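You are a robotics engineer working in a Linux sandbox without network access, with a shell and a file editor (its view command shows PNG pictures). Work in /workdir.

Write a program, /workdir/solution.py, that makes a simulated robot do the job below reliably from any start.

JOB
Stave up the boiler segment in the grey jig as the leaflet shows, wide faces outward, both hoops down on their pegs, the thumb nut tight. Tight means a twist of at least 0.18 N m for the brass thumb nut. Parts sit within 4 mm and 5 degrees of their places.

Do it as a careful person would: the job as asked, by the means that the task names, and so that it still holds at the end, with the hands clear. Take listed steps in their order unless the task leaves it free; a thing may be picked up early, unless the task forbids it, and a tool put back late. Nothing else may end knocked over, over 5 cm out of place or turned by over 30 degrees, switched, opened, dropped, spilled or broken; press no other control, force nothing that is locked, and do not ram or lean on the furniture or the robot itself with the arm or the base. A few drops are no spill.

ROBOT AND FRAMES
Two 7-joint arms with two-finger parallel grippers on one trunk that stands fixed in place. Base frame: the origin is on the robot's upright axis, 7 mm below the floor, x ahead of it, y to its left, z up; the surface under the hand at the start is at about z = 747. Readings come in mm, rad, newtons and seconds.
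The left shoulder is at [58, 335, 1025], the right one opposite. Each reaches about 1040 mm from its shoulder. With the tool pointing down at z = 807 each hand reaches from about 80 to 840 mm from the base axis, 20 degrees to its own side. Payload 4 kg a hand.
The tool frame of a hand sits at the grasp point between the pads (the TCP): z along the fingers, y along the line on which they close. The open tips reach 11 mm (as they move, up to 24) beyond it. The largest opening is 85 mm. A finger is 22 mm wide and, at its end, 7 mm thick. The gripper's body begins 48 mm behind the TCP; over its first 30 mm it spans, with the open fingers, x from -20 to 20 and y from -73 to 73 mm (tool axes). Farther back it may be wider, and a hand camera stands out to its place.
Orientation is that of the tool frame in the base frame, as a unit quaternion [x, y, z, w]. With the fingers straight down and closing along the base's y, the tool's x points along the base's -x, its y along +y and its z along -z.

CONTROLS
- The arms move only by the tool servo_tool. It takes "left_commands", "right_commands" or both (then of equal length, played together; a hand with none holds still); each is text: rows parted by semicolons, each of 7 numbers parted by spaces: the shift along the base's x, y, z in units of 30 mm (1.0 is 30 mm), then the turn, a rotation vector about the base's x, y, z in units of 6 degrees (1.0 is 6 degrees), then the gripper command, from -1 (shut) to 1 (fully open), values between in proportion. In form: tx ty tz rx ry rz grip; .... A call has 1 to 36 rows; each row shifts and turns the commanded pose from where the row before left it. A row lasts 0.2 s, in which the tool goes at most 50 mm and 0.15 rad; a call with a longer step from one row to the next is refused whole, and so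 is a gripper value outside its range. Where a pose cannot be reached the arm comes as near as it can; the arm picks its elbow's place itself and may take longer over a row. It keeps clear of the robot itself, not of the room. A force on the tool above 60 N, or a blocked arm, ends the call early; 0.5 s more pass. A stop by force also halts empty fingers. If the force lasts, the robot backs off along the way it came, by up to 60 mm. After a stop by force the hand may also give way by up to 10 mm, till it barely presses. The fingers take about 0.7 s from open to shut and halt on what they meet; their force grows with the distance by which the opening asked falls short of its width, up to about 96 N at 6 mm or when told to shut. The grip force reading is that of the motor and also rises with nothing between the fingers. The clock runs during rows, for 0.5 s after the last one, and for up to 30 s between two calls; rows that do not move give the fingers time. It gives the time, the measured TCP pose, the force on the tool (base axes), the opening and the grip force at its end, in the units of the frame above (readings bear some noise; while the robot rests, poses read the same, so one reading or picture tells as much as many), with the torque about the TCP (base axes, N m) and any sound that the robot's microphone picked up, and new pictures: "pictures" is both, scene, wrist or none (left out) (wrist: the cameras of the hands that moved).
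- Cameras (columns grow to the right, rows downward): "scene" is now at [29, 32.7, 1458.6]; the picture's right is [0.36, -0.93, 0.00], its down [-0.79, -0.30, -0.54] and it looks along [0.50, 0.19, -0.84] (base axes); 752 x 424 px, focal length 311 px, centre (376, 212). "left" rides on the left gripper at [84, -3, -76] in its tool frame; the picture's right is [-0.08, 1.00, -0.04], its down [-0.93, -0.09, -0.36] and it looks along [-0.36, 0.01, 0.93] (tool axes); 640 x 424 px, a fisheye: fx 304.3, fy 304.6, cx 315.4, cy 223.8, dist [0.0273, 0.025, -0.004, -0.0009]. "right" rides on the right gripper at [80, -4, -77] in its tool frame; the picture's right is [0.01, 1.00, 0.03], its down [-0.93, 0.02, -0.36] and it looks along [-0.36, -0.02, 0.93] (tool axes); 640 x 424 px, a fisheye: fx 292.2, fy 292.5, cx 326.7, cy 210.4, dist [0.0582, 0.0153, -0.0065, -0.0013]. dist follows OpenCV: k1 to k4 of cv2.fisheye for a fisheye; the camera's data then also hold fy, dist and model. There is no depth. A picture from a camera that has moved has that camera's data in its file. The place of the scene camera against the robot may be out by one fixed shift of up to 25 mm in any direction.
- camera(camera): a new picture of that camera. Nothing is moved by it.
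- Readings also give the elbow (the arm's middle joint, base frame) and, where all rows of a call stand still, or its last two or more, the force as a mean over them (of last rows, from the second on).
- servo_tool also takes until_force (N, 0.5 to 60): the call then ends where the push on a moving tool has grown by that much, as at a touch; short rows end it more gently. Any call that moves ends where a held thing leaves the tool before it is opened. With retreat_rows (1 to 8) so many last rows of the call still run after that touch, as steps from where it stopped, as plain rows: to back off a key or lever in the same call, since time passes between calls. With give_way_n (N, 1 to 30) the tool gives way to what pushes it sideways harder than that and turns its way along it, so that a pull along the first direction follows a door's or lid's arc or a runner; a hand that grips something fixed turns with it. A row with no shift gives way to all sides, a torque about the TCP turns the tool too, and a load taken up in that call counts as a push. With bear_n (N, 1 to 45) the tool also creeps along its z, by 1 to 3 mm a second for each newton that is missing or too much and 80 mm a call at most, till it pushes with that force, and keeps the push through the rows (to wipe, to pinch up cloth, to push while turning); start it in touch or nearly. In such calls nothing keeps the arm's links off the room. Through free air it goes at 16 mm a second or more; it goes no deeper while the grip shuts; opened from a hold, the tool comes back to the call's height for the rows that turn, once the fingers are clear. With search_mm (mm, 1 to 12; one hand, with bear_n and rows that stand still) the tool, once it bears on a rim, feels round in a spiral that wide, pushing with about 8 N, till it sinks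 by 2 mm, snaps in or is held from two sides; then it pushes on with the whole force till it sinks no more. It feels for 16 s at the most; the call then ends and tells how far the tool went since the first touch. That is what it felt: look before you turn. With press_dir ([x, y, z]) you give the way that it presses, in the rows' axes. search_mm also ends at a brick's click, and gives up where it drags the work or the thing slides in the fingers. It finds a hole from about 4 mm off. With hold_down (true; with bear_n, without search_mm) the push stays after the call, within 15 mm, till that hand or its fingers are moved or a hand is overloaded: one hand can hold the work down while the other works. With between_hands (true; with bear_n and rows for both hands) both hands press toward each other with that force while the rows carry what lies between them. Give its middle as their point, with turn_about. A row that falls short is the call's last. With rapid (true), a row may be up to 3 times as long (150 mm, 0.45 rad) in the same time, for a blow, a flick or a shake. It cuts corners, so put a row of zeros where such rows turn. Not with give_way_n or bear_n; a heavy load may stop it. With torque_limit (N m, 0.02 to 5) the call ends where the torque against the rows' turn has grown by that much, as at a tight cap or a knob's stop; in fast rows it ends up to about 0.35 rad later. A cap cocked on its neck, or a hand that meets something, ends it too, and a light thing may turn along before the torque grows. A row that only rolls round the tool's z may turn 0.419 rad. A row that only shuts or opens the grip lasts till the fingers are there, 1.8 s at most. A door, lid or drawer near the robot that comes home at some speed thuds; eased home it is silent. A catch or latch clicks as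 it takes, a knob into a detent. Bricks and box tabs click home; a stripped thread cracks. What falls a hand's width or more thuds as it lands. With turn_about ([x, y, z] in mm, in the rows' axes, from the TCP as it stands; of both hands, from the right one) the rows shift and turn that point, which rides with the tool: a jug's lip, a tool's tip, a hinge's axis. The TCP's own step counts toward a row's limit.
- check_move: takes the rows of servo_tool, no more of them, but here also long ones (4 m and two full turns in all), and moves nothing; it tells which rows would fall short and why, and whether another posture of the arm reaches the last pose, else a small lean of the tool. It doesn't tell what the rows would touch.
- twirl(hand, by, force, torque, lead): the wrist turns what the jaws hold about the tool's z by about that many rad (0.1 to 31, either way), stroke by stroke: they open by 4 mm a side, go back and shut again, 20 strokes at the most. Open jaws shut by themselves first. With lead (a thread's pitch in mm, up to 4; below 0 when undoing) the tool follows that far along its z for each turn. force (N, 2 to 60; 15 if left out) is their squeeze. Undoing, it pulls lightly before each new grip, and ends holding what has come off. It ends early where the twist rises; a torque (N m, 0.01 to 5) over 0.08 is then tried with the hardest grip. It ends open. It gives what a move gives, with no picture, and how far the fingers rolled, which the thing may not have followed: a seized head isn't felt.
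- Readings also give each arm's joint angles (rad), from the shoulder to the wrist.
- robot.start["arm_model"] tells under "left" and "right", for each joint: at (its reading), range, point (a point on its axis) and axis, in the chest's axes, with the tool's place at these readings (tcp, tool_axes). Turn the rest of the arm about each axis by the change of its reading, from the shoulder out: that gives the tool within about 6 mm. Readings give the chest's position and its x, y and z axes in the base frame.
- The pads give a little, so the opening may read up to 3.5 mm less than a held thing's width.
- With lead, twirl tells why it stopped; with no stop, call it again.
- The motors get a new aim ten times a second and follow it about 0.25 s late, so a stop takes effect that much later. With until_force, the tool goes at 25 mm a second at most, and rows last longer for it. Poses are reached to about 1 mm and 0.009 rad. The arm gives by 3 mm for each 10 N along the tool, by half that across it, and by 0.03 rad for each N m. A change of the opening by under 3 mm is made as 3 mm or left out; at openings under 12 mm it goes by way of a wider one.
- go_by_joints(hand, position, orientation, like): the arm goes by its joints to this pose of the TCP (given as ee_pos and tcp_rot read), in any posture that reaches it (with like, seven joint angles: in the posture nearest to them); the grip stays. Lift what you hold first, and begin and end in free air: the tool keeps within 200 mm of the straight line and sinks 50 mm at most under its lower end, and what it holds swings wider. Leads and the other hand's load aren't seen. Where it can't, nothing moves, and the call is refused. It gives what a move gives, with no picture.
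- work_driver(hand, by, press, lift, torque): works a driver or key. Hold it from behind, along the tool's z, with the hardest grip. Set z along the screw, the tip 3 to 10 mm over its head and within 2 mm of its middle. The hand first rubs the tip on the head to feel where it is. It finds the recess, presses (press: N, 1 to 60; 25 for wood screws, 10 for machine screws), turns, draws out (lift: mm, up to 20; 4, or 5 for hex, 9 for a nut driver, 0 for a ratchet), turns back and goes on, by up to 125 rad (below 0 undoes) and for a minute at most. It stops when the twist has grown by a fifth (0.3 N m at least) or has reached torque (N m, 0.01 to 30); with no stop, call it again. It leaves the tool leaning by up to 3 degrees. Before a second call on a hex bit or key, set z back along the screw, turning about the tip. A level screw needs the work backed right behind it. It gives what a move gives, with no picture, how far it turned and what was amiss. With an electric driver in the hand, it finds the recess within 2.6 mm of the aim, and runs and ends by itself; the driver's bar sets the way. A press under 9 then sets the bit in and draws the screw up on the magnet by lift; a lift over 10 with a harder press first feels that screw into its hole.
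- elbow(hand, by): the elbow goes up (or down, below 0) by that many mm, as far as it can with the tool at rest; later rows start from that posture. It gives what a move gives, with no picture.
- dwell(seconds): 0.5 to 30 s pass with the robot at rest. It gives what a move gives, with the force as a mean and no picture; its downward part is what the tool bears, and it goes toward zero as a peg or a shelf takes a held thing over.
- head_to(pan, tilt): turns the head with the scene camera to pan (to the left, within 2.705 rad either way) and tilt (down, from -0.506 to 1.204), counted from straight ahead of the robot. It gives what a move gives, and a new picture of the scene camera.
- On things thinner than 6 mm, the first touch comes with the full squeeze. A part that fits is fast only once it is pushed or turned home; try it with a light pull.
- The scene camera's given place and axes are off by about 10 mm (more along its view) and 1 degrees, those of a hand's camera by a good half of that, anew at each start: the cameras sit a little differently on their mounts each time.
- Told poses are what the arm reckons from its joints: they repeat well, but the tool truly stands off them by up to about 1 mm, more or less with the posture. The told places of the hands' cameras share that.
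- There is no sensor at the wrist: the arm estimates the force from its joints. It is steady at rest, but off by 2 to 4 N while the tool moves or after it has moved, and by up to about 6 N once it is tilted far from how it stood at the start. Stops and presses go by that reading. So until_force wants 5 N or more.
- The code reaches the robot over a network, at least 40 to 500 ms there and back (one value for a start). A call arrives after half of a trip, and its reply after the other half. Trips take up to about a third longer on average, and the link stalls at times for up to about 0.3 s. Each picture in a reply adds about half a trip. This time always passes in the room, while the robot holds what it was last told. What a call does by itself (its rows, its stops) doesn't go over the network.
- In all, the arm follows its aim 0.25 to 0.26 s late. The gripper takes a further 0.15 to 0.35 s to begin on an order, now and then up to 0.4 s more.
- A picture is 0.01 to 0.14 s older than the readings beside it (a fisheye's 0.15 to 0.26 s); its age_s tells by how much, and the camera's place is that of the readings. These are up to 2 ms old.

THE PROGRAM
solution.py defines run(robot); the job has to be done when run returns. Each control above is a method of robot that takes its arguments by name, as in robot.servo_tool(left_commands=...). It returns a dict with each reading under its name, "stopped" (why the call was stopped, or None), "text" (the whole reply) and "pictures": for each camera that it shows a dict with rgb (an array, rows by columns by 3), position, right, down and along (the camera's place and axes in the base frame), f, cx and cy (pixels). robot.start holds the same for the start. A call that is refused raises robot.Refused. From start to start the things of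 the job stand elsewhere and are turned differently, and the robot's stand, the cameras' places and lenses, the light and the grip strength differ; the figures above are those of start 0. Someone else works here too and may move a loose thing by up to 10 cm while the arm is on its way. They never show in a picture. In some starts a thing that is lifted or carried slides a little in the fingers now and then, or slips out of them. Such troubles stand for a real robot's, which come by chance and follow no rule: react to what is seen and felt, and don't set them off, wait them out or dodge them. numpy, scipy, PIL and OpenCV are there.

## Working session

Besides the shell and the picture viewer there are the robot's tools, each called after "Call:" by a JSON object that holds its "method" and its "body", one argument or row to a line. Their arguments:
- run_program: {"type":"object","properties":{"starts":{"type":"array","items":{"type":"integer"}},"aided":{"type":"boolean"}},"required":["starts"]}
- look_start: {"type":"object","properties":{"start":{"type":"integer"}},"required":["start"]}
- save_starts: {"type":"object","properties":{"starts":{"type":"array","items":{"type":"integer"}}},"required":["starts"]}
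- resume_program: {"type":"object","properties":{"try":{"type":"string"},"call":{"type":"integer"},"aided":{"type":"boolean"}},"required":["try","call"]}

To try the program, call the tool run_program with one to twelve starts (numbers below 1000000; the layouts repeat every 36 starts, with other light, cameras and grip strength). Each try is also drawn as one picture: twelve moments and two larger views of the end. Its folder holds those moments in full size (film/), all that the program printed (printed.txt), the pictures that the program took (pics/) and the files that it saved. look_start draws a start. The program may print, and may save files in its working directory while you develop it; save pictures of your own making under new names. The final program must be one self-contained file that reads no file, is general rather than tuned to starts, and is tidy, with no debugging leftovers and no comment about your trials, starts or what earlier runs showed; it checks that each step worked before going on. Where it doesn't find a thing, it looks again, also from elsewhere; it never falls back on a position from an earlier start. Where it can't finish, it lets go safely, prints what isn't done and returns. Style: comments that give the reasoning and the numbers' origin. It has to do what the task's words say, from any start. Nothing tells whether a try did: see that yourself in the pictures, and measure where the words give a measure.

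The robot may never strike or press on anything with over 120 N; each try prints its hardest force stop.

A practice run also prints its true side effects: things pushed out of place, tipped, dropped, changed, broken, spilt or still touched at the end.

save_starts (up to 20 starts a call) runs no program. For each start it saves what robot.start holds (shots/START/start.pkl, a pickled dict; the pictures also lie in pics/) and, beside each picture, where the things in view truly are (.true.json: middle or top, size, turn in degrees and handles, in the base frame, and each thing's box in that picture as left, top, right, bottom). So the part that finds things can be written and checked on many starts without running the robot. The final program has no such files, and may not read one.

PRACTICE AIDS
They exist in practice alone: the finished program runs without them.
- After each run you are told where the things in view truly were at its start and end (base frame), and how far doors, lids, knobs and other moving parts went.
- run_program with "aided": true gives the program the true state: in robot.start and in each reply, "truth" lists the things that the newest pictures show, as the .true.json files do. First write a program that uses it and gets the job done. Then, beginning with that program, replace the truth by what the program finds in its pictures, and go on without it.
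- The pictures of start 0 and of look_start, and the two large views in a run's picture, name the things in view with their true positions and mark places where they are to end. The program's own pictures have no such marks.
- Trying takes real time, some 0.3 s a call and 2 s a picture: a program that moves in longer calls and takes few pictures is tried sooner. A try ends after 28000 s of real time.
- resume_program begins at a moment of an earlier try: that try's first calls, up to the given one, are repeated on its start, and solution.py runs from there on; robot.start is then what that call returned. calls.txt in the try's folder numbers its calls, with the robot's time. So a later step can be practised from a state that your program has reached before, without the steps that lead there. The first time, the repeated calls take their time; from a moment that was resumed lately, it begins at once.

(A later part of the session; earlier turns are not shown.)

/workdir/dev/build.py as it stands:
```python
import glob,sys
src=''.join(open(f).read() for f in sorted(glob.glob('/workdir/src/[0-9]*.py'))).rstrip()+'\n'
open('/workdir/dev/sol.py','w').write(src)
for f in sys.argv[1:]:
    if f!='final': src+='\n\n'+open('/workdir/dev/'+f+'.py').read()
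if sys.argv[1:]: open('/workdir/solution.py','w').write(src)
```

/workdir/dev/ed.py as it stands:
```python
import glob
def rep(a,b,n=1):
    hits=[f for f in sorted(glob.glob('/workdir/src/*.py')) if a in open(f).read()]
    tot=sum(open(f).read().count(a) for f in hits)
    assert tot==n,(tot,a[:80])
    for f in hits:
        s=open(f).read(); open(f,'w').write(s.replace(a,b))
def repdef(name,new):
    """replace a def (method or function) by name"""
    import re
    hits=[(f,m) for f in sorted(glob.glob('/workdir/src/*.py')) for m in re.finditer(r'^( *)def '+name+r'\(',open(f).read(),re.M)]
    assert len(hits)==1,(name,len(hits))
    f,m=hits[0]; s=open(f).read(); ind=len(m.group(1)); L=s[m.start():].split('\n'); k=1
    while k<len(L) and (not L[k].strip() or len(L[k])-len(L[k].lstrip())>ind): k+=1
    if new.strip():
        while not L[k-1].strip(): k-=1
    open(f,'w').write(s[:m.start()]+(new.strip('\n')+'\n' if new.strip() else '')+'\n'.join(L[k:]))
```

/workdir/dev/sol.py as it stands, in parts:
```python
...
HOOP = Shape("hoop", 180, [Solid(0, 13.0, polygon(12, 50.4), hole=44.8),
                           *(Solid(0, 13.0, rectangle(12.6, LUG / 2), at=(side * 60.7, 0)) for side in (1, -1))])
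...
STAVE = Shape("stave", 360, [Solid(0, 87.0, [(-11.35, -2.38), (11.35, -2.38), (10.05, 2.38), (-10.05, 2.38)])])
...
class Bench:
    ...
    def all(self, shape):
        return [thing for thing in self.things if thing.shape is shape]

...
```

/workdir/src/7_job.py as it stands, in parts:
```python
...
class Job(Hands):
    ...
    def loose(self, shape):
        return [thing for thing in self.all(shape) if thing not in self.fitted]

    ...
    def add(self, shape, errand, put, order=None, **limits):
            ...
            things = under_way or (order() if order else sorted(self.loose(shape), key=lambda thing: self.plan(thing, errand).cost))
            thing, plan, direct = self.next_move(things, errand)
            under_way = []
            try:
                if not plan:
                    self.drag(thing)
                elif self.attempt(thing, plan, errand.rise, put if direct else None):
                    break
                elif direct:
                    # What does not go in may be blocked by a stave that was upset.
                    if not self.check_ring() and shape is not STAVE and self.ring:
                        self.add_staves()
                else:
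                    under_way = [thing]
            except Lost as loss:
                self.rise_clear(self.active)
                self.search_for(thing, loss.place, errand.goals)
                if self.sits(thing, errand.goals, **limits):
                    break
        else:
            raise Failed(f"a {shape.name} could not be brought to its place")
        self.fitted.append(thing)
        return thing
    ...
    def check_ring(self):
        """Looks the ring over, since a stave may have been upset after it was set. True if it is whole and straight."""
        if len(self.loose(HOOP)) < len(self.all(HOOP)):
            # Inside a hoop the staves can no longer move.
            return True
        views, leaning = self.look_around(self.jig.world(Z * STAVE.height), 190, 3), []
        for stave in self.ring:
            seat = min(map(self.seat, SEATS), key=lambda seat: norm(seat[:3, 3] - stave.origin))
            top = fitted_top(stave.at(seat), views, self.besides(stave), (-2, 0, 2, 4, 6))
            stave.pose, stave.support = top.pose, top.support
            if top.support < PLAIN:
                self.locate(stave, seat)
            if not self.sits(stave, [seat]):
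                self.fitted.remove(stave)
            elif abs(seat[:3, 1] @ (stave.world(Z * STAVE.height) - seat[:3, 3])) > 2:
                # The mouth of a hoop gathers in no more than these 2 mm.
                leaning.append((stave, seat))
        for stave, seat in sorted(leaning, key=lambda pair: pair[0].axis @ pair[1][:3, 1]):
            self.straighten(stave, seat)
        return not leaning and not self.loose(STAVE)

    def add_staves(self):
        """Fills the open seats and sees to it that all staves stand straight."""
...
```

```bash
cd /workdir/dev; cat > /tmp/t.py <<'EOF'
from ed import *
rep('''        if len(self.loose(HOOP)) < len(self.all(HOOP)):
''','''        if any(thing.shape is HOOP for thing in self.fitted):
''')
rep('''                elif direct:
                    # What does not go in may be blocked by a stave that was upset.
                    if not self.check_ring() and shape is not STAVE and self.ring:
                        self.add_staves()
                else:
                    under_way = [thing]
''','''                elif not direct:
                    under_way = [thing]
                elif shape is STAVE:
                    # What does not go in may be blocked by a stave that was upset.
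                    self.check_ring()
                elif self.ring:
                    self.add_staves()
''')
EOF
python3 - < /tmp/t.py; python3 build.py hooks
```

```text
(no output)
```

Call:
{"method": "run_program", "body": {
  "starts": [3,4,5,7,10,21,24,28],
  "aided": true
}}

```text
start 3: the program ran to its end; ended at 1082 s after 430 calls; force stops 0; side effects: none; picture: runs/025_start3/film.png
truly, at the start (base frame, mm): bossed former middle [362.0, 188.0, 754.0], turned -53.0 degrees; bossed former middle [347.0, -143.0, 754.0], turned 135.0 degrees; long spacer sleeve middle [391.0, 11.0, 767.0], turned -138.0 degrees; bevelled stave middle [490.0, 207.0, 789.0], turned -94.0 degrees; bevelled stave middle [488.0, 173.0, 789.0], turned -94.0 degrees; bevelled stave middle [485.0, 139.0, 789.0], turned -94.0 degrees; bevelled stave middle [531.0, 204.0, 789.0], turned -94.0 degrees; bevelled stave middle [529.0, 170.0, 789.0], turned -94.0 degrees; bevelled stave middle [527.0, 136.0, 789.0], turned -94.0 degrees; bevelled stave middle [467.0, -148.0, 789.0], turned -94.0 degrees; bevelled stave middle [465.0, -182.0, 789.0], turned -94.0 degrees; bevelled stave middle [462.0, -216.0, 789.0], turned -94.0 degrees; bevelled stave middle [508.0, -151.0, 789.0], turned -94.0 degrees; bevelled stave middle [506.0, -185.0, 789.0], turned -94.0 degrees; bevelled stave middle [504.0, -219.0, 789.0], turned -94.0 degrees; clamping hoop middle [603.0, 179.0, 748.0], turned -86.0 degrees
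truly, at the end (base frame, mm): bossed former middle [507.0, -6.0, 843.0], turned -57.0 degrees; bevelled stave middle [473.0, 16.0, 798.0], turned -124.0 degrees; bevelled stave middle [510.0, 35.0, 798.0], turned 176.0 degrees; bevelled stave middle [466.0, -3.0, 798.0], turned -94.0 degrees; bevelled stave middle [489.0, 31.0, 798.0], turned -154.0 degrees; bevelled stave middle [540.0, -29.0, 798.0], turned 55.0 degrees; bevelled stave middle [523.0, -44.0, 798.0], turned 23.0 degrees; bevelled stave middle [544.0, 11.0, 798.0], turned 116.0 degrees; bevelled stave middle [530.0, 27.0, 798.0], turned 146.0 degrees; bevelled stave middle [548.0, -9.0, 798.0], turned 86.0 degrees; bevelled stave middle [470.0, -24.0, 798.0], turned -64.0 degrees; bevelled stave middle [483.0, -40.0, 798.0], turned -35.0 degrees; bevelled stave middle [502.0, -47.0, 798.0], turned -6.0 degrees; clamping hoop middle [507.0, -6.0, 790.0], turned -3.0 degrees; clamping hoop middle [506.0, -7.0, 816.0], turned -93.0 degrees; brass thumb nut middle [507.0, -7.0, 864.0], turned -162.0 degrees

start 4: the program ran to its end; ended at 1469 s after 611 calls; force stops 0; side effects: none; picture: runs/025_start4/film.png
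truly, at the start (base frame, mm): bossed former middle [627.0, 58.0, 743.0], turned -31.0 degrees; bossed former middle [346.0, -152.0, 743.0], turned -116.0 degrees; long spacer sleeve middle [372.0, -69.0, 756.0], turned -65.0 degrees; bevelled stave middle [712.0, 9.0, 779.0], turned -140.0 degrees; bevelled stave middle [685.0, -13.0, 779.0], turned -140.0 degrees; bevelled stave middle [658.0, -35.0, 779.0], turned -140.0 degrees; bevelled stave middle [739.0, -23.0, 779.0], turned -140.0 degrees; bevelled stave middle [712.0, -46.0, 779.0], turned -140.0 degrees; bevelled stave middle [685.0, -68.0, 779.0], turned -140.0 degrees; bevelled stave middle [438.0, -218.0, 779.0], turned -140.0 degrees; bevelled stave middle [411.0, -240.0, 779.0], turned -140.0 degrees; bevelled stave middle [384.0, -263.0, 779.0], turned -140.0 degrees; bevelled stave middle [465.0, -251.0, 779.0], turned -140.0 degrees; bevelled stave middle [438.0, -273.0, 779.0], turned -140.0 degrees; bevelled stave middle [411.0, -295.0, 779.0], turned -140.0 degrees; clamping hoop middle [789.0, -161.0, 737.0], turned -132.0 degrees
truly, at the end (base frame, mm): bossed former middle [568.0, -151.0, 756.0], turned -31.0 degrees; bossed former middle [568.0, -151.0, 834.0], turned -140.0 degrees; long spacer sleeve middle [568.0, -151.0, 795.0], turned -66.0 degrees; bevelled stave middle [583.0, -112.0, 788.0], turned 159.0 degrees; bevelled stave middle [561.0, -110.0, 788.0], turned -170.0 degrees; bevelled stave middle [595.0, -183.0, 789.0], turned 40.0 degrees; bevelled stave middle [542.0, -119.0, 788.0], turned -141.0 degrees; bevelled stave middle [528.0, -138.0, 788.0], turned 70.0 degrees; bevelled stave middle [527.0, -159.0, 788.0], turned -79.0 degrees; bevelled stave middle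 [554.0, -190.0, 788.0], turned -18.0 degrees; bevelled stave middle [609.0, -144.0, 788.0], turned 99.0 degrees; bevelled stave middle [607.0, -165.0, 788.0], turned 70.0 degrees; bevelled stave middle [601.0, -125.0, 788.0], turned 129.0 degrees; bevelled stave middle [536.0, -178.0, 788.0], turned -49.0 degrees; bevelled stave middle [575.0, -192.0, 788.0], turned 11.0 degrees; clamping hoop middle [568.0, -151.0, 807.0], turned -141.0 degrees

start 5: the program ran to its end; ended at 1395 s after 537 calls; force stops 0; side effects: none; picture: runs/025_start5/film.png
truly, at the start (base frame, mm): bossed former middle [541.0, 229.0, 746.0], turned 99.0 degrees; bossed former middle [443.0, 144.0, 746.0], turned -6.0 degrees; long spacer sleeve middle [667.0, 295.0, 760.0], turned 12.0 degrees; bevelled stave middle [722.0, 225.0, 783.0], turned -139.0 degrees; bevelled stave middle [695.0, 202.0, 783.0], turned -139.0 degrees; bevelled stave middle [668.0, 178.0, 783.0], turned -139.0 degrees; bevelled stave middle [751.0, 192.0, 783.0], turned -139.0 degrees; bevelled stave middle [724.0, 169.0, 783.0], turned -139.0 degrees; bevelled stave middle [697.0, 145.0, 783.0], turned -139.0 degrees; bevelled stave middle [455.0, -9.0, 783.0], turned -139.0 degrees; bevelled stave middle [428.0, -33.0, 783.0], turned -139.0 degrees; bevelled stave middle [401.0, -57.0, 783.0], turned -139.0 degrees; bevelled stave middle [483.0, -42.0, 783.0], turned -139.0 degrees; bevelled stave middle [457.0, -66.0, 783.0], turned -139.0 degrees; bevelled stave middle [430.0, -90.0, 783.0], turned -139.0 degrees; clamping hoop middle [775.0, 56.0, 740.0], turned -137.0 degrees
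truly, at the end (base frame, mm): bossed former middle [583.0, 61.0, 840.0], turned 21.0 degrees; bevelled stave middle [625.0, 69.0, 793.0], turned 101.0 degrees; bevelled stave middle [615.0, 89.0, 793.0], turned 131.0 degrees; bevelled stave middle [550.0, 32.0, 793.0], turned -48.0 degrees; bevelled stave middle [597.0, 101.0, 793.0], turned 161.0 degrees; bevelled stave middle [574.0, 103.0, 793.0], turned -168.0 degrees; bevelled stave middle [624.0, 46.0, 793.0], turned 71.0 degrees; bevelled stave middle [554.0, 93.0, 793.0], turned 42.0 degrees; bevelled stave middle [611.0, 28.0, 793.0], turned 41.0 degrees; bevelled stave middle [542.0, 74.0, 793.0], turned -109.0 degrees; bevelled stave middle [540.0, 52.0, 793.0], turned -79.0 degrees; bevelled stave middle [591.0, 18.0, 793.0], turned 11.0 degrees; bevelled stave middle [569.0, 19.0, 793.0], turned -19.0 degrees; clamping hoop middle [582.0, 60.0, 813.0], turned -139.0 degrees; clamping hoop middle [583.0, 60.0, 785.0], turned -48.0 degrees; brass thumb nut middle [583.0, 60.0, 862.0], turned 5.0 degrees

start 7: the program ran to its end; ended at 1343 s after 497 calls; force stops 0; side effects: none; picture: runs/025_start7/film.png
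truly, at the start (base frame, mm): bossed former middle [575.0, 235.0, 755.0], turned 130.0 degrees; bossed former middle [370.0, -36.0, 755.0], turned 113.0 degrees; long spacer sleeve middle [701.0, -103.0, 769.0], turned -112.0 degrees; bevelled stave middle [736.0, 218.0, 792.0], turned -128.0 degrees; bevelled stave middle [714.0, 191.0, 792.0], turned -128.0 degrees; bevelled stave middle [693.0, 163.0, 792.0], turned -128.0 degrees; bevelled stave middle [770.0, 192.0, 792.0], turned -128.0 degrees; bevelled stave middle [748.0, 164.0, 792.0], turned -128.0 degrees; bevelled stave middle [726.0, 136.0, 792.0], turned -128.0 degrees; bevelled stave middle [515.0, -61.0, 792.0], turned -128.0 degrees; bevelled stave middle [493.0, -88.0, 792.0], turned -128.0 degrees; bevelled stave middle [471.0, -116.0, 792.0], turned -128.0 degrees; bevelled stave middle [549.0, -87.0, 792.0], turned -128.0 degrees; bevelled stave middle [527.0, -115.0, 792.0], turned -128.0 degrees; bevelled stave middle [505.0, -143.0, 792.0], turned -128.0 degrees; clamping hoop middle [834.0, 132.0, 750.0], turned -108.0 degrees
truly, at the end (base frame, mm): bossed former middle [629.0, 32.0, 847.0], turned 164.0 degrees; bevelled stave middle [655.0, 65.0, 801.0], turned 141.0 degrees; bevelled stave middle [635.0, 74.0, 801.0], turned 172.0 degrees; bevelled stave middle [596.0, 58.0, 801.0], turned -128.0 degrees; bevelled stave middle [671.0, 26.0, 801.0], turned 83.0 degrees; bevelled stave middle [668.0, 48.0, 801.0], turned 112.0 degrees; bevelled stave middle [613.0, 71.0, 801.0], turned -158.0 degrees; bevelled stave middle [645.0, -8.0, 802.0], turned 22.0 degrees; bevelled stave middle [662.0, 6.0, 801.0], turned 52.0 degrees; bevelled stave middle [623.0, -10.0, 802.0], turned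 -8.0 degrees; bevelled stave middle [602.0, -2.0, 801.0], turned -38.0 degrees; bevelled stave middle [587.0, 38.0, 801.0], turned -98.0 degrees; bevelled stave middle [589.0, 16.0, 801.0], turned -69.0 degrees; clamping hoop middle [628.0, 31.0, 821.0], turned -129.0 degrees; clamping hoop middle [629.0, 31.0, 793.0], turned 142.0 degrees; brass thumb nut middle [629.0, 32.0, 869.0], turned 99.0 degrees

start 10: the program ran to its end; ended at 1211 s after 499 calls; force stops 0; side effects: none; picture: runs/025_start10/film.png
truly, at the start (base frame, mm): bossed former middle [642.0, 302.0, 743.0], turned 55.0 degrees; bossed former middle [389.0, -12.0, 743.0], turned 48.0 degrees; long spacer sleeve middle [577.0, 169.0, 756.0], turned 175.0 degrees; bevelled stave middle [718.0, 221.0, 778.0], turned -135.0 degrees; bevelled stave middle [694.0, 196.0, 778.0], turned -135.0 degrees; bevelled stave middle [669.0, 171.0, 778.0], turned -135.0 degrees; bevelled stave middle [748.0, 190.0, 778.0], turned -135.0 degrees; bevelled stave middle [724.0, 166.0, 778.0], turned -135.0 degrees; bevelled stave middle [699.0, 141.0, 778.0], turned -135.0 degrees; bevelled stave middle [466.0, -31.0, 778.0], turned -135.0 degrees; bevelled stave middle [442.0, -55.0, 778.0], turned -135.0 degrees; bevelled stave middle [417.0, -80.0, 778.0], turned -135.0 degrees; bevelled stave middle [496.0, -61.0, 778.0], turned -135.0 degrees; bevelled stave middle [472.0, -86.0, 778.0], turned -135.0 degrees; bevelled stave middle [447.0, -110.0, 778.0], turned -135.0 degrees; clamping hoop middle [783.0, 95.0, 737.0], turned -119.0 degrees
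truly, at the end (base frame, mm): bossed former middle [590.0, 48.0, 833.0], turned 82.0 degrees; bevelled stave middle [579.0, 89.0, 788.0], turned -164.0 degrees; bevelled stave middle [630.0, 37.0, 788.0], turned 75.0 degrees; bevelled stave middle [560.0, 78.0, 788.0], turned -135.0 degrees; bevelled stave middle [601.0, 89.0, 788.0], turned 165.0 degrees; bevelled stave middle [620.0, 78.0, 788.0], turned 135.0 degrees; bevelled stave middle [630.0, 59.0, 788.0], turned 105.0 degrees; bevelled stave middle [601.0, 8.0, 788.0], turned 15.0 degrees; bevelled stave middle [560.0, 19.0, 788.0], turned -46.0 degrees; bevelled stave middle [550.0, 38.0, 788.0], turned -76.0 degrees; bevelled stave middle [580.0, 8.0, 788.0], turned -15.0 degrees; bevelled stave middle [620.0, 19.0, 788.0], turned 45.0 degrees; bevelled stave middle [550.0, 59.0, 788.0], turned -105.0 degrees; clamping hoop middle [590.0, 48.0, 807.0], turned -135.0 degrees; clamping hoop middle [591.0, 48.0, 779.0], turned 134.0 degrees; brass thumb nut middle [590.0, 48.0, 855.0], turned 47.0 degrees

start 21: the program ran to its end; ended at 1025 s after 405 calls; force stops 0; side effects: none; picture: runs/025_start21/film.png
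truly, at the start (base frame, mm): bossed former middle [295.0, 215.0, 756.0], turned -108.0 degrees; bossed former middle [319.0, -220.0, 756.0], turned -126.0 degrees; long spacer sleeve middle [325.0, -105.0, 769.0], turned -113.0 degrees; bevelled stave middle [422.0, 211.0, 791.0], turned -95.0 degrees; bevelled stave middle [420.0, 177.0, 791.0], turned -95.0 degrees; bevelled stave middle [417.0, 144.0, 791.0], turned -95.0 degrees; bevelled stave middle [464.0, 207.0, 791.0], turned -95.0 degrees; bevelled stave middle [461.0, 174.0, 791.0], turned -95.0 degrees; bevelled stave middle [458.0, 140.0, 791.0], turned -95.0 degrees; bevelled stave middle [392.0, -144.0, 791.0], turned -95.0 degrees; bevelled stave middle [389.0, -177.0, 791.0], turned -95.0 degrees; bevelled stave middle [386.0, -211.0, 791.0], turned -95.0 degrees; bevelled stave middle [433.0, -147.0, 791.0], turned -95.0 degrees; bevelled stave middle [430.0, -181.0, 791.0], turned -95.0 degrees; bevelled stave middle [427.0, -215.0, 791.0], turned -95.0 degrees; clamping hoop middle [545.0, 150.0, 750.0], turned -87.0 degrees
truly, at the end (base frame, mm): bossed former middle [435.0, -2.0, 844.0], turned -95.0 degrees; bevelled stave middle [458.0, 31.0, 800.0], turned 145.0 degrees; bevelled stave middle [472.0, 14.0, 800.0], turned 115.0 degrees; bevelled stave middle [394.0, 1.0, 800.0], turned -95.0 degrees; bevelled stave middle [475.0, -7.0, 800.0], turned 84.0 degrees; bevelled stave middle [438.0, 38.0, 800.0], turned 175.0 degrees; bevelled stave middle [468.0, -26.0, 800.0], turned 55.0 degrees; bevelled stave middle [412.0, -36.0, 800.0], turned -36.0 degrees; bevelled stave middle [432.0, -44.0, 800.0], turned -4.0 degrees; bevelled stave middle [453.0, -40.0, 800.0], turned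 25.0 degrees; bevelled stave middle [398.0, -20.0, 800.0], turned -65.0 degrees; bevelled stave middle [401.0, 20.0, 800.0], turned -125.0 degrees; bevelled stave middle [418.0, 34.0, 800.0], turned -155.0 degrees; clamping hoop middle [435.0, -2.0, 792.0], turned -5.0 degrees; clamping hoop middle [435.0, -3.0, 818.0], turned -95.0 degrees; brass thumb nut middle [435.0, -3.0, 865.0], turned 15.0 degrees

start 24: the program ran to its end; ended at 1206 s after 451 calls; force stops 0; side effects: none; picture: runs/025_start24/film.png
truly, at the start (base frame, mm): bossed former middle [614.0, 292.0, 762.0], turned -43.0 degrees; bossed former middle [426.0, 10.0, 762.0], turned -175.0 degrees; long spacer sleeve middle [749.0, 1.0, 775.0], turned -58.0 degrees; bevelled stave middle [762.0, 284.0, 798.0], turned -129.0 degrees; bevelled stave middle [740.0, 256.0, 798.0], turned -129.0 degrees; bevelled stave middle [718.0, 229.0, 798.0], turned -129.0 degrees; bevelled stave middle [795.0, 257.0, 798.0], turned -129.0 degrees; bevelled stave middle [773.0, 229.0, 798.0], turned -129.0 degrees; bevelled stave middle [751.0, 202.0, 798.0], turned -129.0 degrees; bevelled stave middle [539.0, 6.0, 798.0], turned -129.0 degrees; bevelled stave middle [517.0, -22.0, 798.0], turned -129.0 degrees; bevelled stave middle [495.0, -49.0, 798.0], turned -129.0 degrees; bevelled stave middle [572.0, -21.0, 798.0], turned -129.0 degrees; bevelled stave middle [550.0, -48.0, 798.0], turned -129.0 degrees; bevelled stave middle [528.0, -76.0, 798.0], turned -129.0 degrees; clamping hoop middle [854.0, 190.0, 756.0], turned -128.0 degrees
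truly, at the end (base frame, mm): bossed former middle [653.0, 98.0, 854.0], turned -149.0 degrees; bevelled stave middle [692.0, 114.0, 808.0], turned 112.0 degrees; bevelled stave middle [679.0, 131.0, 808.0], turned 141.0 degrees; bevelled stave middle [695.0, 92.0, 808.0], turned 82.0 degrees; bevelled stave middle [686.0, 72.0, 808.0], turned 52.0 degrees; bevelled stave middle [659.0, 140.0, 808.0], turned 171.0 degrees; bevelled stave middle [638.0, 137.0, 808.0], turned -159.0 degrees; bevelled stave middle [669.0, 58.0, 808.0], turned 22.0 degrees; bevelled stave middle [611.0, 104.0, 808.0], turned -98.0 degrees; bevelled stave middle [627.0, 64.0, 808.0], turned -39.0 degrees; bevelled stave middle [620.0, 124.0, 808.0], turned -128.0 degrees; bevelled stave middle [647.0, 56.0, 808.0], turned -8.0 degrees; bevelled stave middle [613.0, 82.0, 808.0], turned -69.0 degrees; clamping hoop middle [653.0, 98.0, 799.0], turned 141.0 degrees; clamping hoop middle [653.0, 98.0, 826.0], turned -129.0 degrees; brass thumb nut middle [653.0, 98.0, 875.0], turned 26.0 degrees

start 28: the program ran to its end; ended at 1104 s after 415 calls; force stops 0; side effects: none; picture: runs/025_start28/film.png
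truly, at the start (base frame, mm): bossed former middle [521.0, 201.0, 743.0], turned 166.0 degrees; bossed former middle [488.0, -140.0, 743.0], turned -111.0 degrees; long spacer sleeve middle [499.0, -12.0, 757.0], turned 45.0 degrees; bevelled stave middle [627.0, 220.0, 780.0], turned -93.0 degrees; bevelled stave middle [625.0, 185.0, 780.0], turned -93.0 degrees; bevelled stave middle [623.0, 149.0, 780.0], turned -93.0 degrees; bevelled stave middle [670.0, 218.0, 780.0], turned -93.0 degrees; bevelled stave middle [668.0, 182.0, 780.0], turned -93.0 degrees; bevelled stave middle [666.0, 146.0, 780.0], turned -93.0 degrees; bevelled stave middle [607.0, -135.0, 780.0], turned -93.0 degrees; bevelled stave middle [605.0, -171.0, 780.0], turned -93.0 degrees; bevelled stave middle [603.0, -207.0, 780.0], turned -93.0 degrees; bevelled stave middle [650.0, -138.0, 780.0], turned -93.0 degrees; bevelled stave middle [648.0, -173.0, 780.0], turned -93.0 degrees; bevelled stave middle [646.0, -209.0, 780.0], turned -93.0 degrees; clamping hoop middle [745.0, 177.0, 737.0], turned -79.0 degrees
truly, at the end (base frame, mm): bossed former middle [646.0, 6.0, 837.0], turned 165.0 degrees; bevelled stave middle [611.0, 29.0, 790.0], turned -123.0 degrees; bevelled stave middle [627.0, 44.0, 790.0], turned -154.0 degrees; bevelled stave middle [665.0, -34.0, 791.0], turned 26.0 degrees; bevelled stave middle [685.0, 24.0, 790.0], turned 116.0 degrees; bevelled stave middle [649.0, 48.0, 790.0], turned 176.0 degrees; bevelled stave middle [670.0, 41.0, 790.0], turned 147.0 degrees; bevelled stave middle [643.0, -38.0, 790.0], turned -4.0 degrees; bevelled stave middle [608.0, -14.0, 790.0], turned -64.0 degrees; bevelled stave middle [690.0, 2.0, 790.0], turned 86.0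 degrees; bevelled stave middle [603.0, 8.0, 790.0], turned -94.0 degrees; bevelled stave middle [683.0, -19.0, 790.0], turned 57.0 degrees; bevelled stave middle [622.0, -31.0, 790.0], turned -34.0 degrees; clamping hoop middle [647.0, 5.0, 782.0], turned -4.0 degrees; clamping hoop middle [646.0, 5.0, 810.0], turned -93.0 degrees; brass thumb nut middle [647.0, 5.0, 859.0], turned 38.0 degrees
```

```bash
cd /workdir/dev; ./sm 025 | grep -v '^ c0.* c0.* c0.* c0.* c0'
```

```text
== 025_start10 1210.8 s cpu 111.38 ring0.61 ring0.59 ring0.58
#33 forme l30 c0.63 (attempt SLIP)
  LOST former [-155. -101. 55.]
#77 sleev l0 c0.86 h0.51 low(-0.2,-0.7,71.9) FEEL[-1.3, 0.0, 0.2] low(-0.2,-0.5,-0.4) c0.73
#281 stave l0 c0.5 h low(-0.1,0.8,0.4) c0.76
#334 hoop l10 c0.75 (attempt SLIP)
  LOST hoop [76. 67. 125.]
  I hoop 0.64 > 0.65 [134.8 24.6 18.4] z [0.1 0.0 0.9] 
#364 hoop l2 c0.74 (attempt SLIP)
  LOST hoop [135. 24. 110.]
  I hoop 0.65 > 0.68 [140.5 14.3 19.2] z [0.1 0.0 0.9] 
#394 hoop l2 c0.66 h0.61 low(-0.8,-0.5,58.7) h0.56
  I hoop 0.0 > 0.58 [-0.8 0.9 106.3] z [-0. -0. 1.] 
 press(1,2.2)
  I hoop 0.0 > 0.66 [-0.5 -0.3 48.9] z [-0.0 0.0 1. ] 
#437 hoop r20 c0.69 h0.55 low(-0.8,-0.2,30.6) h0.58
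 press(1.9,1.6)
#481 thumb l0 c0.83 h0.46 (put_nut touch) FEEL[-1.3, 1.3, -6.7] tw15.5 tw12.5 tw12.5 tw3.15! c0.71
== 025_start21 1025.4 s cpu 50.084 ring0.59 ring0.70 ring0.70
#295 hoop l10 c0.69 h0.61 low(0.5,-0.4,43.3)
 press(0.6,1.5)
#341 hoop l10 c0.66 h0.58 low(-0,0.6,1.9) STOP(#362 look_at/travel left hand out of reach, approached as far as the arm can: row 10 (row)
  I hoop 0.0 > 0.67 [-0.2 -0.4 74.4] z [0. 0. 1.] 
 press(0.9,1)
  I hoop 0.0 > 0.68 [0.1 0.5 74.2] z [-0. 0.0 1. ] 
#388 thumb r0 c0.8 h0.44 (put_nut touch) tw17.9 tw13.0 tw11.8! c0.75
== 025_start24 1205.6 s cpu 55.300 ring0.72 ring0.68 ring0.62 ring0.62
#129 stave l32 c0.6 h TRUE0.2,-1.9,-12.5 0/0 (put_stave touch) low(-2.6,-6.9,28.7) FEEL[-1.8, -0.3, -0.2] low(-3,-3.2,28.4) h TRUE-0.4,-1.5,-11.2 1/0 (put_stave touch) low(-1.7,-4.8,27.9) FEEL[-1.5, -0.9, -0.2]
  ASIDE
 h0.41 TRUE-0.6,-1.3,-11.3 1/1 (set_down touch)
#249 stave l16 c0.82 h TRUE0.2,0.6,-12.4 0/0 (put_stave touch) low(-0.1,0,0.5) c0.88
#346 hoop r40 c0.85 h0.67 low(-0.1,0.2,32.1)
 press(0.5,1.4)
#390 hoop r10 c0.76 h0.59 low(-0.5,-0.1,25.7)
  I hoop 0.0 > 0.65 [-0.8 0.4 99.9] z [0. 0.0 1. ] 
 press(1.1,1.4)
  I hoop 0.0 > 0.71 [-0.1 -0.4 77.3] z [-0. 0.0 1. ] 
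#434 thumb l0 c0.8 h0.4 (put_nut touch) tw13.7 tw12.5 tw12.5 tw2.49! c0.77
== 025_start28 1103.7 s cpu 53.237 ring0.64 ring0.66 ring0.57 ring0.57
#182 stave l24 c1.0 h TRUE0.5,-0.2,-1.8 0/0 low(0,-0.1,1.5) c1.0
#252 stave r0 c0.77 h low(-0.2,-0.6,0.4) c0.8
  STRAIGHTEN 270 [-0. -3.6 92.1]
#310 hoop l10 c0.71 h0.58 low(0.5,-0.1,60.4) h0.54
 press(1,-1.1)
#354 hoop r0 c0.68 h0.55(0.7,0.3,-5.3,0,-2.2,0) low(-0.7,-0,32.2) h0.55
  I hoop 0.0 > 0.65 [-0.8 -0.1 109.7] z [0.0 0.0 1. ] 
 press(0.5,0.7)
  I hoop 0.0 > 0.69 [0.2 -0.4 79.5] z [-0.0 -0.0 1. ] 
== 025_start3 1081.7 s cpu 73.800 ring0.59 ring0.64 ring0.64
#80 stave l24 c0.77 h(0.1,-0.6,-2.3,-0.1,0.1,-0) TRUE0.5,-0.5,3.5 1/0 low(-0.2,0.3,-2.2) c0.9
#185 stave l24 c0.7 h(0.4,0.1,-1.8,-0,-0,0) TRUE0.4,-0.3,3.7 0/0 low(0.3,0.4,-2.2) c0.98
#254 stave l0 c0.8 h low(1.2,1.9,9.8) FEEL[-1.4, -0.7, -0.4] low(0.8,0.8,-0.8) c0.95
#301 hoop l10 c0.52 h0.6 low(0.7,0.6,44.4)
 press(0.9,1.7)
#347 hoop r0 c0.01
  LOST hoop [177. 124. 7.]
  I hoop 0.57 > 0.69 [230.4 166.6 7.9] z [0. -0. 1.] 
#372 hoop r10 c0.75 h0.57 low(-0.5,-0.6,10.1)
  I hoop 0.0 > 0.58 [-0.5 -0.3 80.6] z [-0.0 0.0 1. ] 
 press(0.4,1.5)
  I hoop 0.0 > 0.67 [0.1 -0.6 74.6] z [-0. -0. 1.] 
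#414 thumb r0 c0.78 h0.41 (put_nut touch) tw17.8 tw12.5 tw5.62! c0.71
== 025_start4 1469.0 s cpu 156.05 ring0.63 ring0.66 ring0.66
#147 stave r16 RELAY(-100,-135,0) c0.92 (set_down SLIP)
  LOST stave [-213. 10. 128.]
#177 stave r16 RELAY(-100,-135,0) c0.89 h (set_down SLIP)
  LOST stave [-100. -135. 62.]
#211 stave r8 RELAY(0,125,0) c0.83 h
#268 stave r24 c0.78 h TRUE0.2,-0.3,-3.1 0/0 low(0.4,0.8,3.8)
#327 stave r45 RELAY(-200,-135,89) c1.0 (attempt touch) (set_down heard: thud SLIP)
  LOST stave [-218. -27. 146.]
#359 stave r45 RELAY(-200,-135,89) c0.73 (attempt touch) h (set_down touch)
#402 stave r45 RELAY(-200,-135,89) c1.0 (attempt touch) h (set_down touch)
#475 hoop r0 c0.58 h0.56 low(0.6,0.4,57.0) h0.49
  I hoop 0.0 > 0.65 [-0.9 0.9 105. ] z [0.0 -0. 1. ] 
 press(1.8,1.7)
  I hoop 0.0 > 0.63 [0.3 -0.5 49.1] z [0. -0. 1.] 
#518 hoop r10 c0.76 h0.61 low(-0.4,-0.5,23.8)
 press(1.7,0.6)
#560 thumb r0 c0.7 (attempt SLIP)
  LOST thumb nut [3. -57. 155.]
  I thumb nut 0.65 > 0.65 [12.2 -96.5 8.8] z [0.0 -0. 1. ] 
#590 thumb r5 c0.69 h0.41(1.8,0.1,-2.7,-0,3.8,-0) (put_nut touch) FEEL[0.9, -3.3, -8.3] STOP(#604 reach_round/travel ) STOP(#605 screw_down/reach_round ) tw14.8 tw12.5 tw8.30! c0.74
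== 025_start5 1394.7 s cpu 134.77 ring0.72 ring0.72 ring0.72
#33 forme l30 c0.69
  LOST former [-81. -154. 13.]
#124 stave l0 c0.86 h TRUE-0.1,-0,-1.3 0/0 low(0.7,0.2,1.7) c0.79
#192 stave l24 c0.94
  LOST stave [142. -31. 70.]
#221 stave l24 c0.79 (attempt SLIP)
  LOST stave [143. -32. 134.]
#269 stave l24 c0.75 h TRUE1,0.5,-8.5 0/0 (put_stave touch) low(0.2,-0.4,9.4) FEEL[-1.0, -0.2, -0.6] low(0.2,-0.6,8.9)
#313 stave l24 c0.92 h low(0.2,0.5,2.7)
#338 stave l24 c0.67 h TRUE-0.4,-0.6,-14 1/0 (put_stave touch) low(0.9,0.9,0.7) c0.83
#356 stave l44 RELAY(-200,-135,0) c0.93 h (set_down touch)
  I stave 0.0 > 0.49 [-201.7 -136.7 46. ] z [0. 0. 1.] true (-0.5, 0.1, -0.3) tilt 180/0
#381 stave l0 c0.73 h low(0,0.5,0.8) c0.88
#434 hoop l10 c0.7 h0.6 low(0.7,1,60.3) h0.58
  I hoop 0.0 > 0.66 [-0.6 1.1 109.2] z [0.0 0.0 1. ] 
 press(1.8,1.7)
  I hoop 0.0 > 0.65 [-0.2 0.2 51.3] z [0.0 -0.0 1. ] 
#477 hoop r20 c0.65 h0.54 low(-0.5,-0.1,24.1)
 press(1.8,1.4)
#521 thumb l0 c0.76 h0.45 (put_nut touch) tw14.4 tw12.3 tw8.30! c0.81
== 025_start7 1342.5 s cpu 116.18 ring0.68 ring0.70 ring0.70
#47 sleev r15 c0.74 h0.5 low(-0.3,0.1,73.5) FEEL[-0.4, 0.4, -73.7] low(-0.5,-0.6,-0.2) c0.75
#100 stave l8 c0.72 h TRUE0.4,0.3,-11.6 1/0 (put_stave touch) low(0.1,0.6,0.7) c0.63
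#256 stave l0 c0.38
  LOST stave [-142. -32. 49.]
#280 stave l0 c0.43 h low(0.2,0.4,-1.2) c0.84
#304 forme l0 c0.72 (attempt SLIP)
  LOST former [117. -88. 43.]
  I former 0.61 > 0.45 [152.1 -108.5 12.9] z [0. 0. 1.] true (-0.2, 0.8, 0.5) tilt 0/0
#355 hoop r10 c0.01
  LOST hoop [186. 89. 7.]
  I hoop 0.64 > 0.63 [204.2 145.2 8. ] z [-0. -0. 1.] 
#381 hoop r10 c0.76 h0.62(-1,-0.5,-5,0,2.8,0) low(0.8,-0.7,60.6) h0.61
  I hoop 0.0 > 0.68 [0.2 0.9 109. ] z [-0.0 -0.0 1. ] 
 press(0.9,0.4)
  I hoop 0.0 > 0.64 [0.2 0.5 50. ] z [0. 0.0 1. ] 
#424 hoop l30 RELAY(200,-135,0) c0.76 h0.6 (set_down touch)
#438 hoop l0 c0.68 h0.49 low(-0.4,0.2,30.1) h0.44
 press(1,0.9)
```

View /workdir/runs/025_start4/film.png

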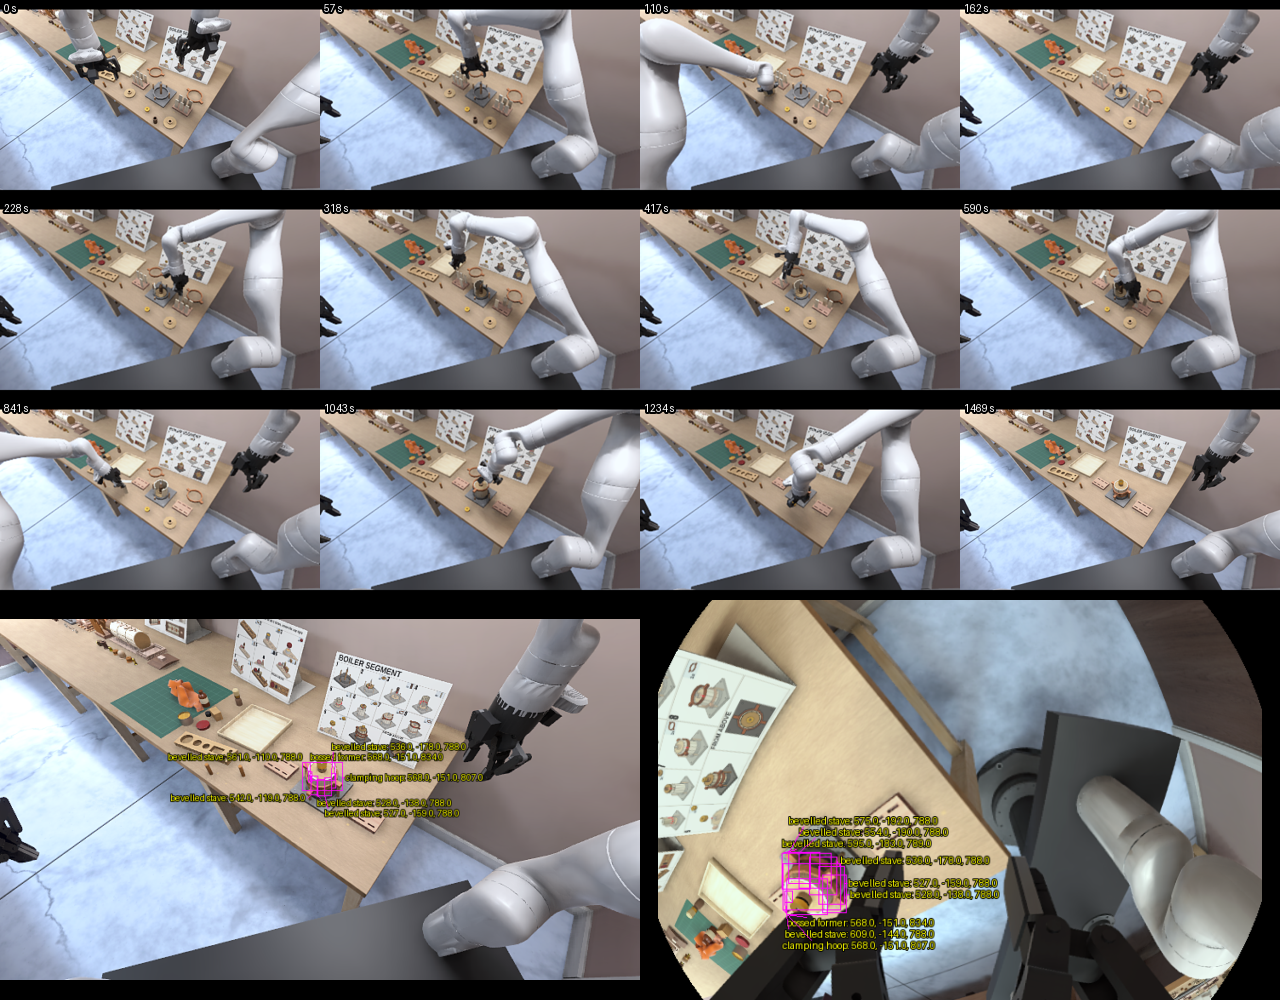

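```bash
cd /workdir; f(){ sed -n "/^#$2 /,/^#$3 /p" runs/025_start$1/log.txt | sed 's/ j \[[^]]*\]//' | cut -c1-${4:-170}; }; f 24 135 146; echo; f 5 274 286; echo; f 4 596 609 260; echo; grep '^#36[1-4] ' runs/025_start21/log.txt | cut -c1-400
```

```text
#135 302.2 l servo attempt/pick [795.5, 254.8, 868.3] F [0.0, 0.0, -0.7] w 4.8 77.9
#136 310.2 l servo attempt/travel [696.8, 90.3, 959.5] F [-0.6, 0.3, 1.0] w 4.8 93.0
#137 311.8 l servo attempt/travel [696.5, 90.2, 962.0] F [0.2, -0.1, 0.5] w 4.8 92.3
#138 311.8 l camer aligned_view/view [696.5, 90.2, 962.0] F [0.2, -0.1, 0.5] w 4.8 92.3
  inhand stave 0.78 0.37 [0.6, 0.9, 0.1, 0.1, -0.0, 0.0] | true (0.2, -1.9, -12.5) tilt 0/0
#139 313.1 l servo put_stave/carry [701.0, 85.4, 956.2] F [0.1, 0.7, 0.9] w 4.8 92.3
     off [-0.1, -0.6, -0.8, 0.1, -0.1, -0.1]
#140 317.0 l servo put_stave/carry [700.8, 85.9, 885.6] F [-2.2, 0.2, 9.2] w 4.8 92.4
     off [0.1, -0.4, 5.3, 0.0, 0.1, -0.2]
#141 318.2 l servo put_stave/carry [697.9, 87.0, 885.7] F [2.4, -2.6, 9.5] w 4.8 93.0
     off [-2.9, -5.4, 7.4, -1.0, 0.5, -0.1]
#142 320.1 l servo put_stave/carry [697.9, 87.4, 885.7] F [-0.1, -0.4, 2.1] w 4.8 92.6 stopped in row 5 (left hand): touch
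     off [-2.1, -5.1, 15.5, -0.9, 0.3, -0.1]
#143 322.0 l servo put_stave/carry [699.9, 86.7, 885.5] F [-1.7, 1.0, 13.4] w 4.8 92.7
     off [-2.4, -5.7, 15.7, -1.0, 0.2, -0.0]
#144 323.6 l servo lower/carry [701.1, 86.5, 885.7] F [-2.2, -0.9, 1.1] w 4.8 92.3 stopped in row 4 (left hand): touch
     off [-2.6, -6.9, 31.7, -1.0, 0.3, -0.0]
#145 340.9 l servo put_stave/feel_in [698.7, 86.8, 885.5] F [1.2, -0.8, 7.1] w 4.8 92.6 the left tool went since the first touch: [-1.8, -0.3, -0.2]
#146 342.6 l servo lower/carry [697.7, 86.3, 885.4] F [0.0, 0.0, 1.3] w 4.8 93.1 stopped in row 5 (left hand): touch

#274 646.5 l servo pick/grip [437.7, -82.2, 835.3] F [1.7, -0.8, 0.4] w 4.8 68.6
#275 647.9 l servo attempt/pick [437.5, -82.0, 855.9] F [1.8, 0.7, 0.1] w 4.8 23.9
#276 654.0 l servo attempt/travel [557.7, 21.6, 951.5] F [-0.7, 0.7, -2.2] w 4.8 68.7
#277 654.0 l camer aligned_view/view [557.7, 21.6, 951.5] F [-0.7, 0.7, -2.2] w 4.8 68.7
  inhand stave 0.74 0.44 [-0.2, 0.4, 0.2, 0.0, -0.0, 0.0] | true (1.0, 0.5, -8.5) tilt 0/0
#278 655.4 l servo put_stave/carry [554.1, 17.9, 946.6] F [1.0, 0.4, -1.3] w 4.8 68.9
     off [0.2, 0.1, 0.1, 0.3, -0.1, 0.1]
#279 659.3 l servo put_stave/carry [553.9, 17.9, 870.0] F [0.6, -0.1, 1.9] w 4.8 68.7
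     off [0.3, -0.8, 1.9, -0.2, -0.3, 0.2]
#280 660.7 l servo put_stave/carry [557.8, 21.3, 869.8] F [-1.7, -0.9, 6.4] w 5.3 68.3
     off [-0.6, -3.2, 3.6, -0.5, 0.0, -0.2]
#281 662.4 l servo put_stave/carry [558.9, 22.2, 869.8] F [0.7, -0.5, -0.2] w 4.8 68.5 stopped in row 5 (left hand): touch
     off [0.3, -1.8, 11.8, -0.4, -0.1, -0.2]
#282 664.4 l servo put_stave/carry [558.8, 21.7, 859.0] F [1.3, 0.2, 1.0] w 4.8 68.4
     off [0.1, 0.2, 1.3, 0.2, 0.1, -0.1]
#283 666.3 l servo lower/carry [558.6, 21.3, 854.0] F [2.2, -0.2, 1.7] w 4.8 69.3 stopped in row 5 (left hand): touch
     off [0.2, -0.4, 12.4, 0.1, 0.0, -0.1]
#284 683.6 l servo put_stave/feel_in [557.5, 20.9, 853.4] F [3.7, 1.7, 3.9] w 5.3 68.5 the left tool went since the first touch: [-1.0, -0.2, -0.6]
#285 685.2 l servo lower/carry [557.7, 21.3, 853.4] F [1.3, 0.3, -0.7] w 4.8 68.7 stopped in row 3 (left hand): touch
     off [0.2, -0.6, 11.9, 0.0, -0.4, 0.3]
#286 686.5 l servo release/grip [557.6, 21.3, 853.4] F [1.4, -0.3, -1.7] w 12.8 0.1

#596 1257.3 r servo attempt/pick [495.9, -83.1, 776.6] F [-1.6, -1.3, -2.5] w 31.7 54.2
#597 1262.0 r servo attempt/travel [567.0, -150.0, 901.6] F [-0.8, -2.2, -2.1] w 31.7 55.2
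#598 1262.0 r camer aligned_view/view [567.0, -150.0, 901.6] F [-0.8, -2.2, -2.1] w 31.7 55.2
  inhand thumb nut 0.6 0.41 [1.8, 0.1, -2.7, -0.0, 3.8, -0.0] | 
#599 1264.1 r servo put_nut/carry [567.0, -146.8, 892.4] F [-2.1, -2.7, -1.7] w 31.7 54.8
     off [-0.5, 0.4, -0.3, 0.1, 0.2, 0.3]
#600 1266.0 r servo put_nut/carry [566.5, -147.3, 887.8] F [-1.9, -2.0, -2.1] w 31.7 54.4 stopped in row 7 (right hand): touch
     off [-0.1, -0.2, 10.8, 0.0, 0.2, -0.2]
#601 1273.0 r servo put_nut/feel_in [567.3, -150.7, 879.3] F [-1.4, -0.4, -2.2] w 31.7 54.7 the right tool went since the first touch: [0.9, -3.3, -8.3] stopped in row 3 (right hand): it sank and bears again, or is held from two sides; the commanded pose is no
#602 1274.2 r servo release/grip [567.3, -150.7, 879.4] F [-2.0, -0.7, -2.2] w 43.6 0.0
#603 1275.8 r servo release/rise_clear [567.8, -150.8, 924.3] F [-3.0, -1.1, -2.6] w 43.6 0.0
#604 1281.5 r servo reach_round/travel [567.6, -150.4, 892.1] F [-3.3, -1.0, -2.4] w 47.5 0.0
#605 1282.9 r servo screw_down/reach_round [567.6, -150.3, 876.9] F [-2.3, -0.4, -1.6] w 47.5 0.1
#606 1348.3 r twirl add_nut/screw_down [567.3, -150.7, 875.3] F [-1.1, -0.7, -0.8] w 47.5 0.1 fingers rolled: 14.835 strokes: 6
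#607 1409.2 r twirl add_nut/screw_down [567.0, -150.7, 873.4] F [-2.5, -1.0, -2.7] w 47.5 0.0 fingers rolled: 12.566 strokes: 5
#608 1463.9 r twirl add_nut/screw_down [567.1, -150.9, 871.6] F [-1.5, -1.2, -1.8] w 47.5 0.0 fingers rolled: 8.308 strokes: 5 stopped: the twist at the wrist rose to the torque asked for
#609 1465.5 r servo screw_down/rise_clear [566.8, -151.5, 916.9] F [-0.8, -0.8, -2.7] w 47.5 0.1

#361 710.2 l camer aligned_view/view [433.7, -20.6, 927.5] F [2.5, -0.6, -0.5] w 84.8 0.0 j [-1.8, -0.7, -2.5, 1.4, 0.1, 1.1, 1.7]
#362 713.2 l servo look_at/travel [433.2, 10.8, 927.7] F [0.5, -0.1, 0.7] w 84.8 0.1 j [-2.4, -0.3, -3.0, 2.1, -0.1, 0.3, 3.1] left hand out of reach, approached as far as the arm can: row 10 (row 10: joint 3, 7 at its end (1 is at the shoulder); short by 4.0 mm and 0.105 rad)
#363 714.2 l servo travel/rise_clear [433.3, 10.7, 927.4] F [0.5, 0.0, 0.8] w 84.8 0.2 j [-2.4, -0.3, -3.0, 2.1, -0.1, 0.3, 3.1]
#364 727.3 l go_by travel/unwind [309.0, 414.4, 1064.6] F [0.9, -0.7, 0.7] w 84.8 0.0 j [-0.3, -0.1, 0.0, 1.9, 0.0, 1.3, -1.2]
```

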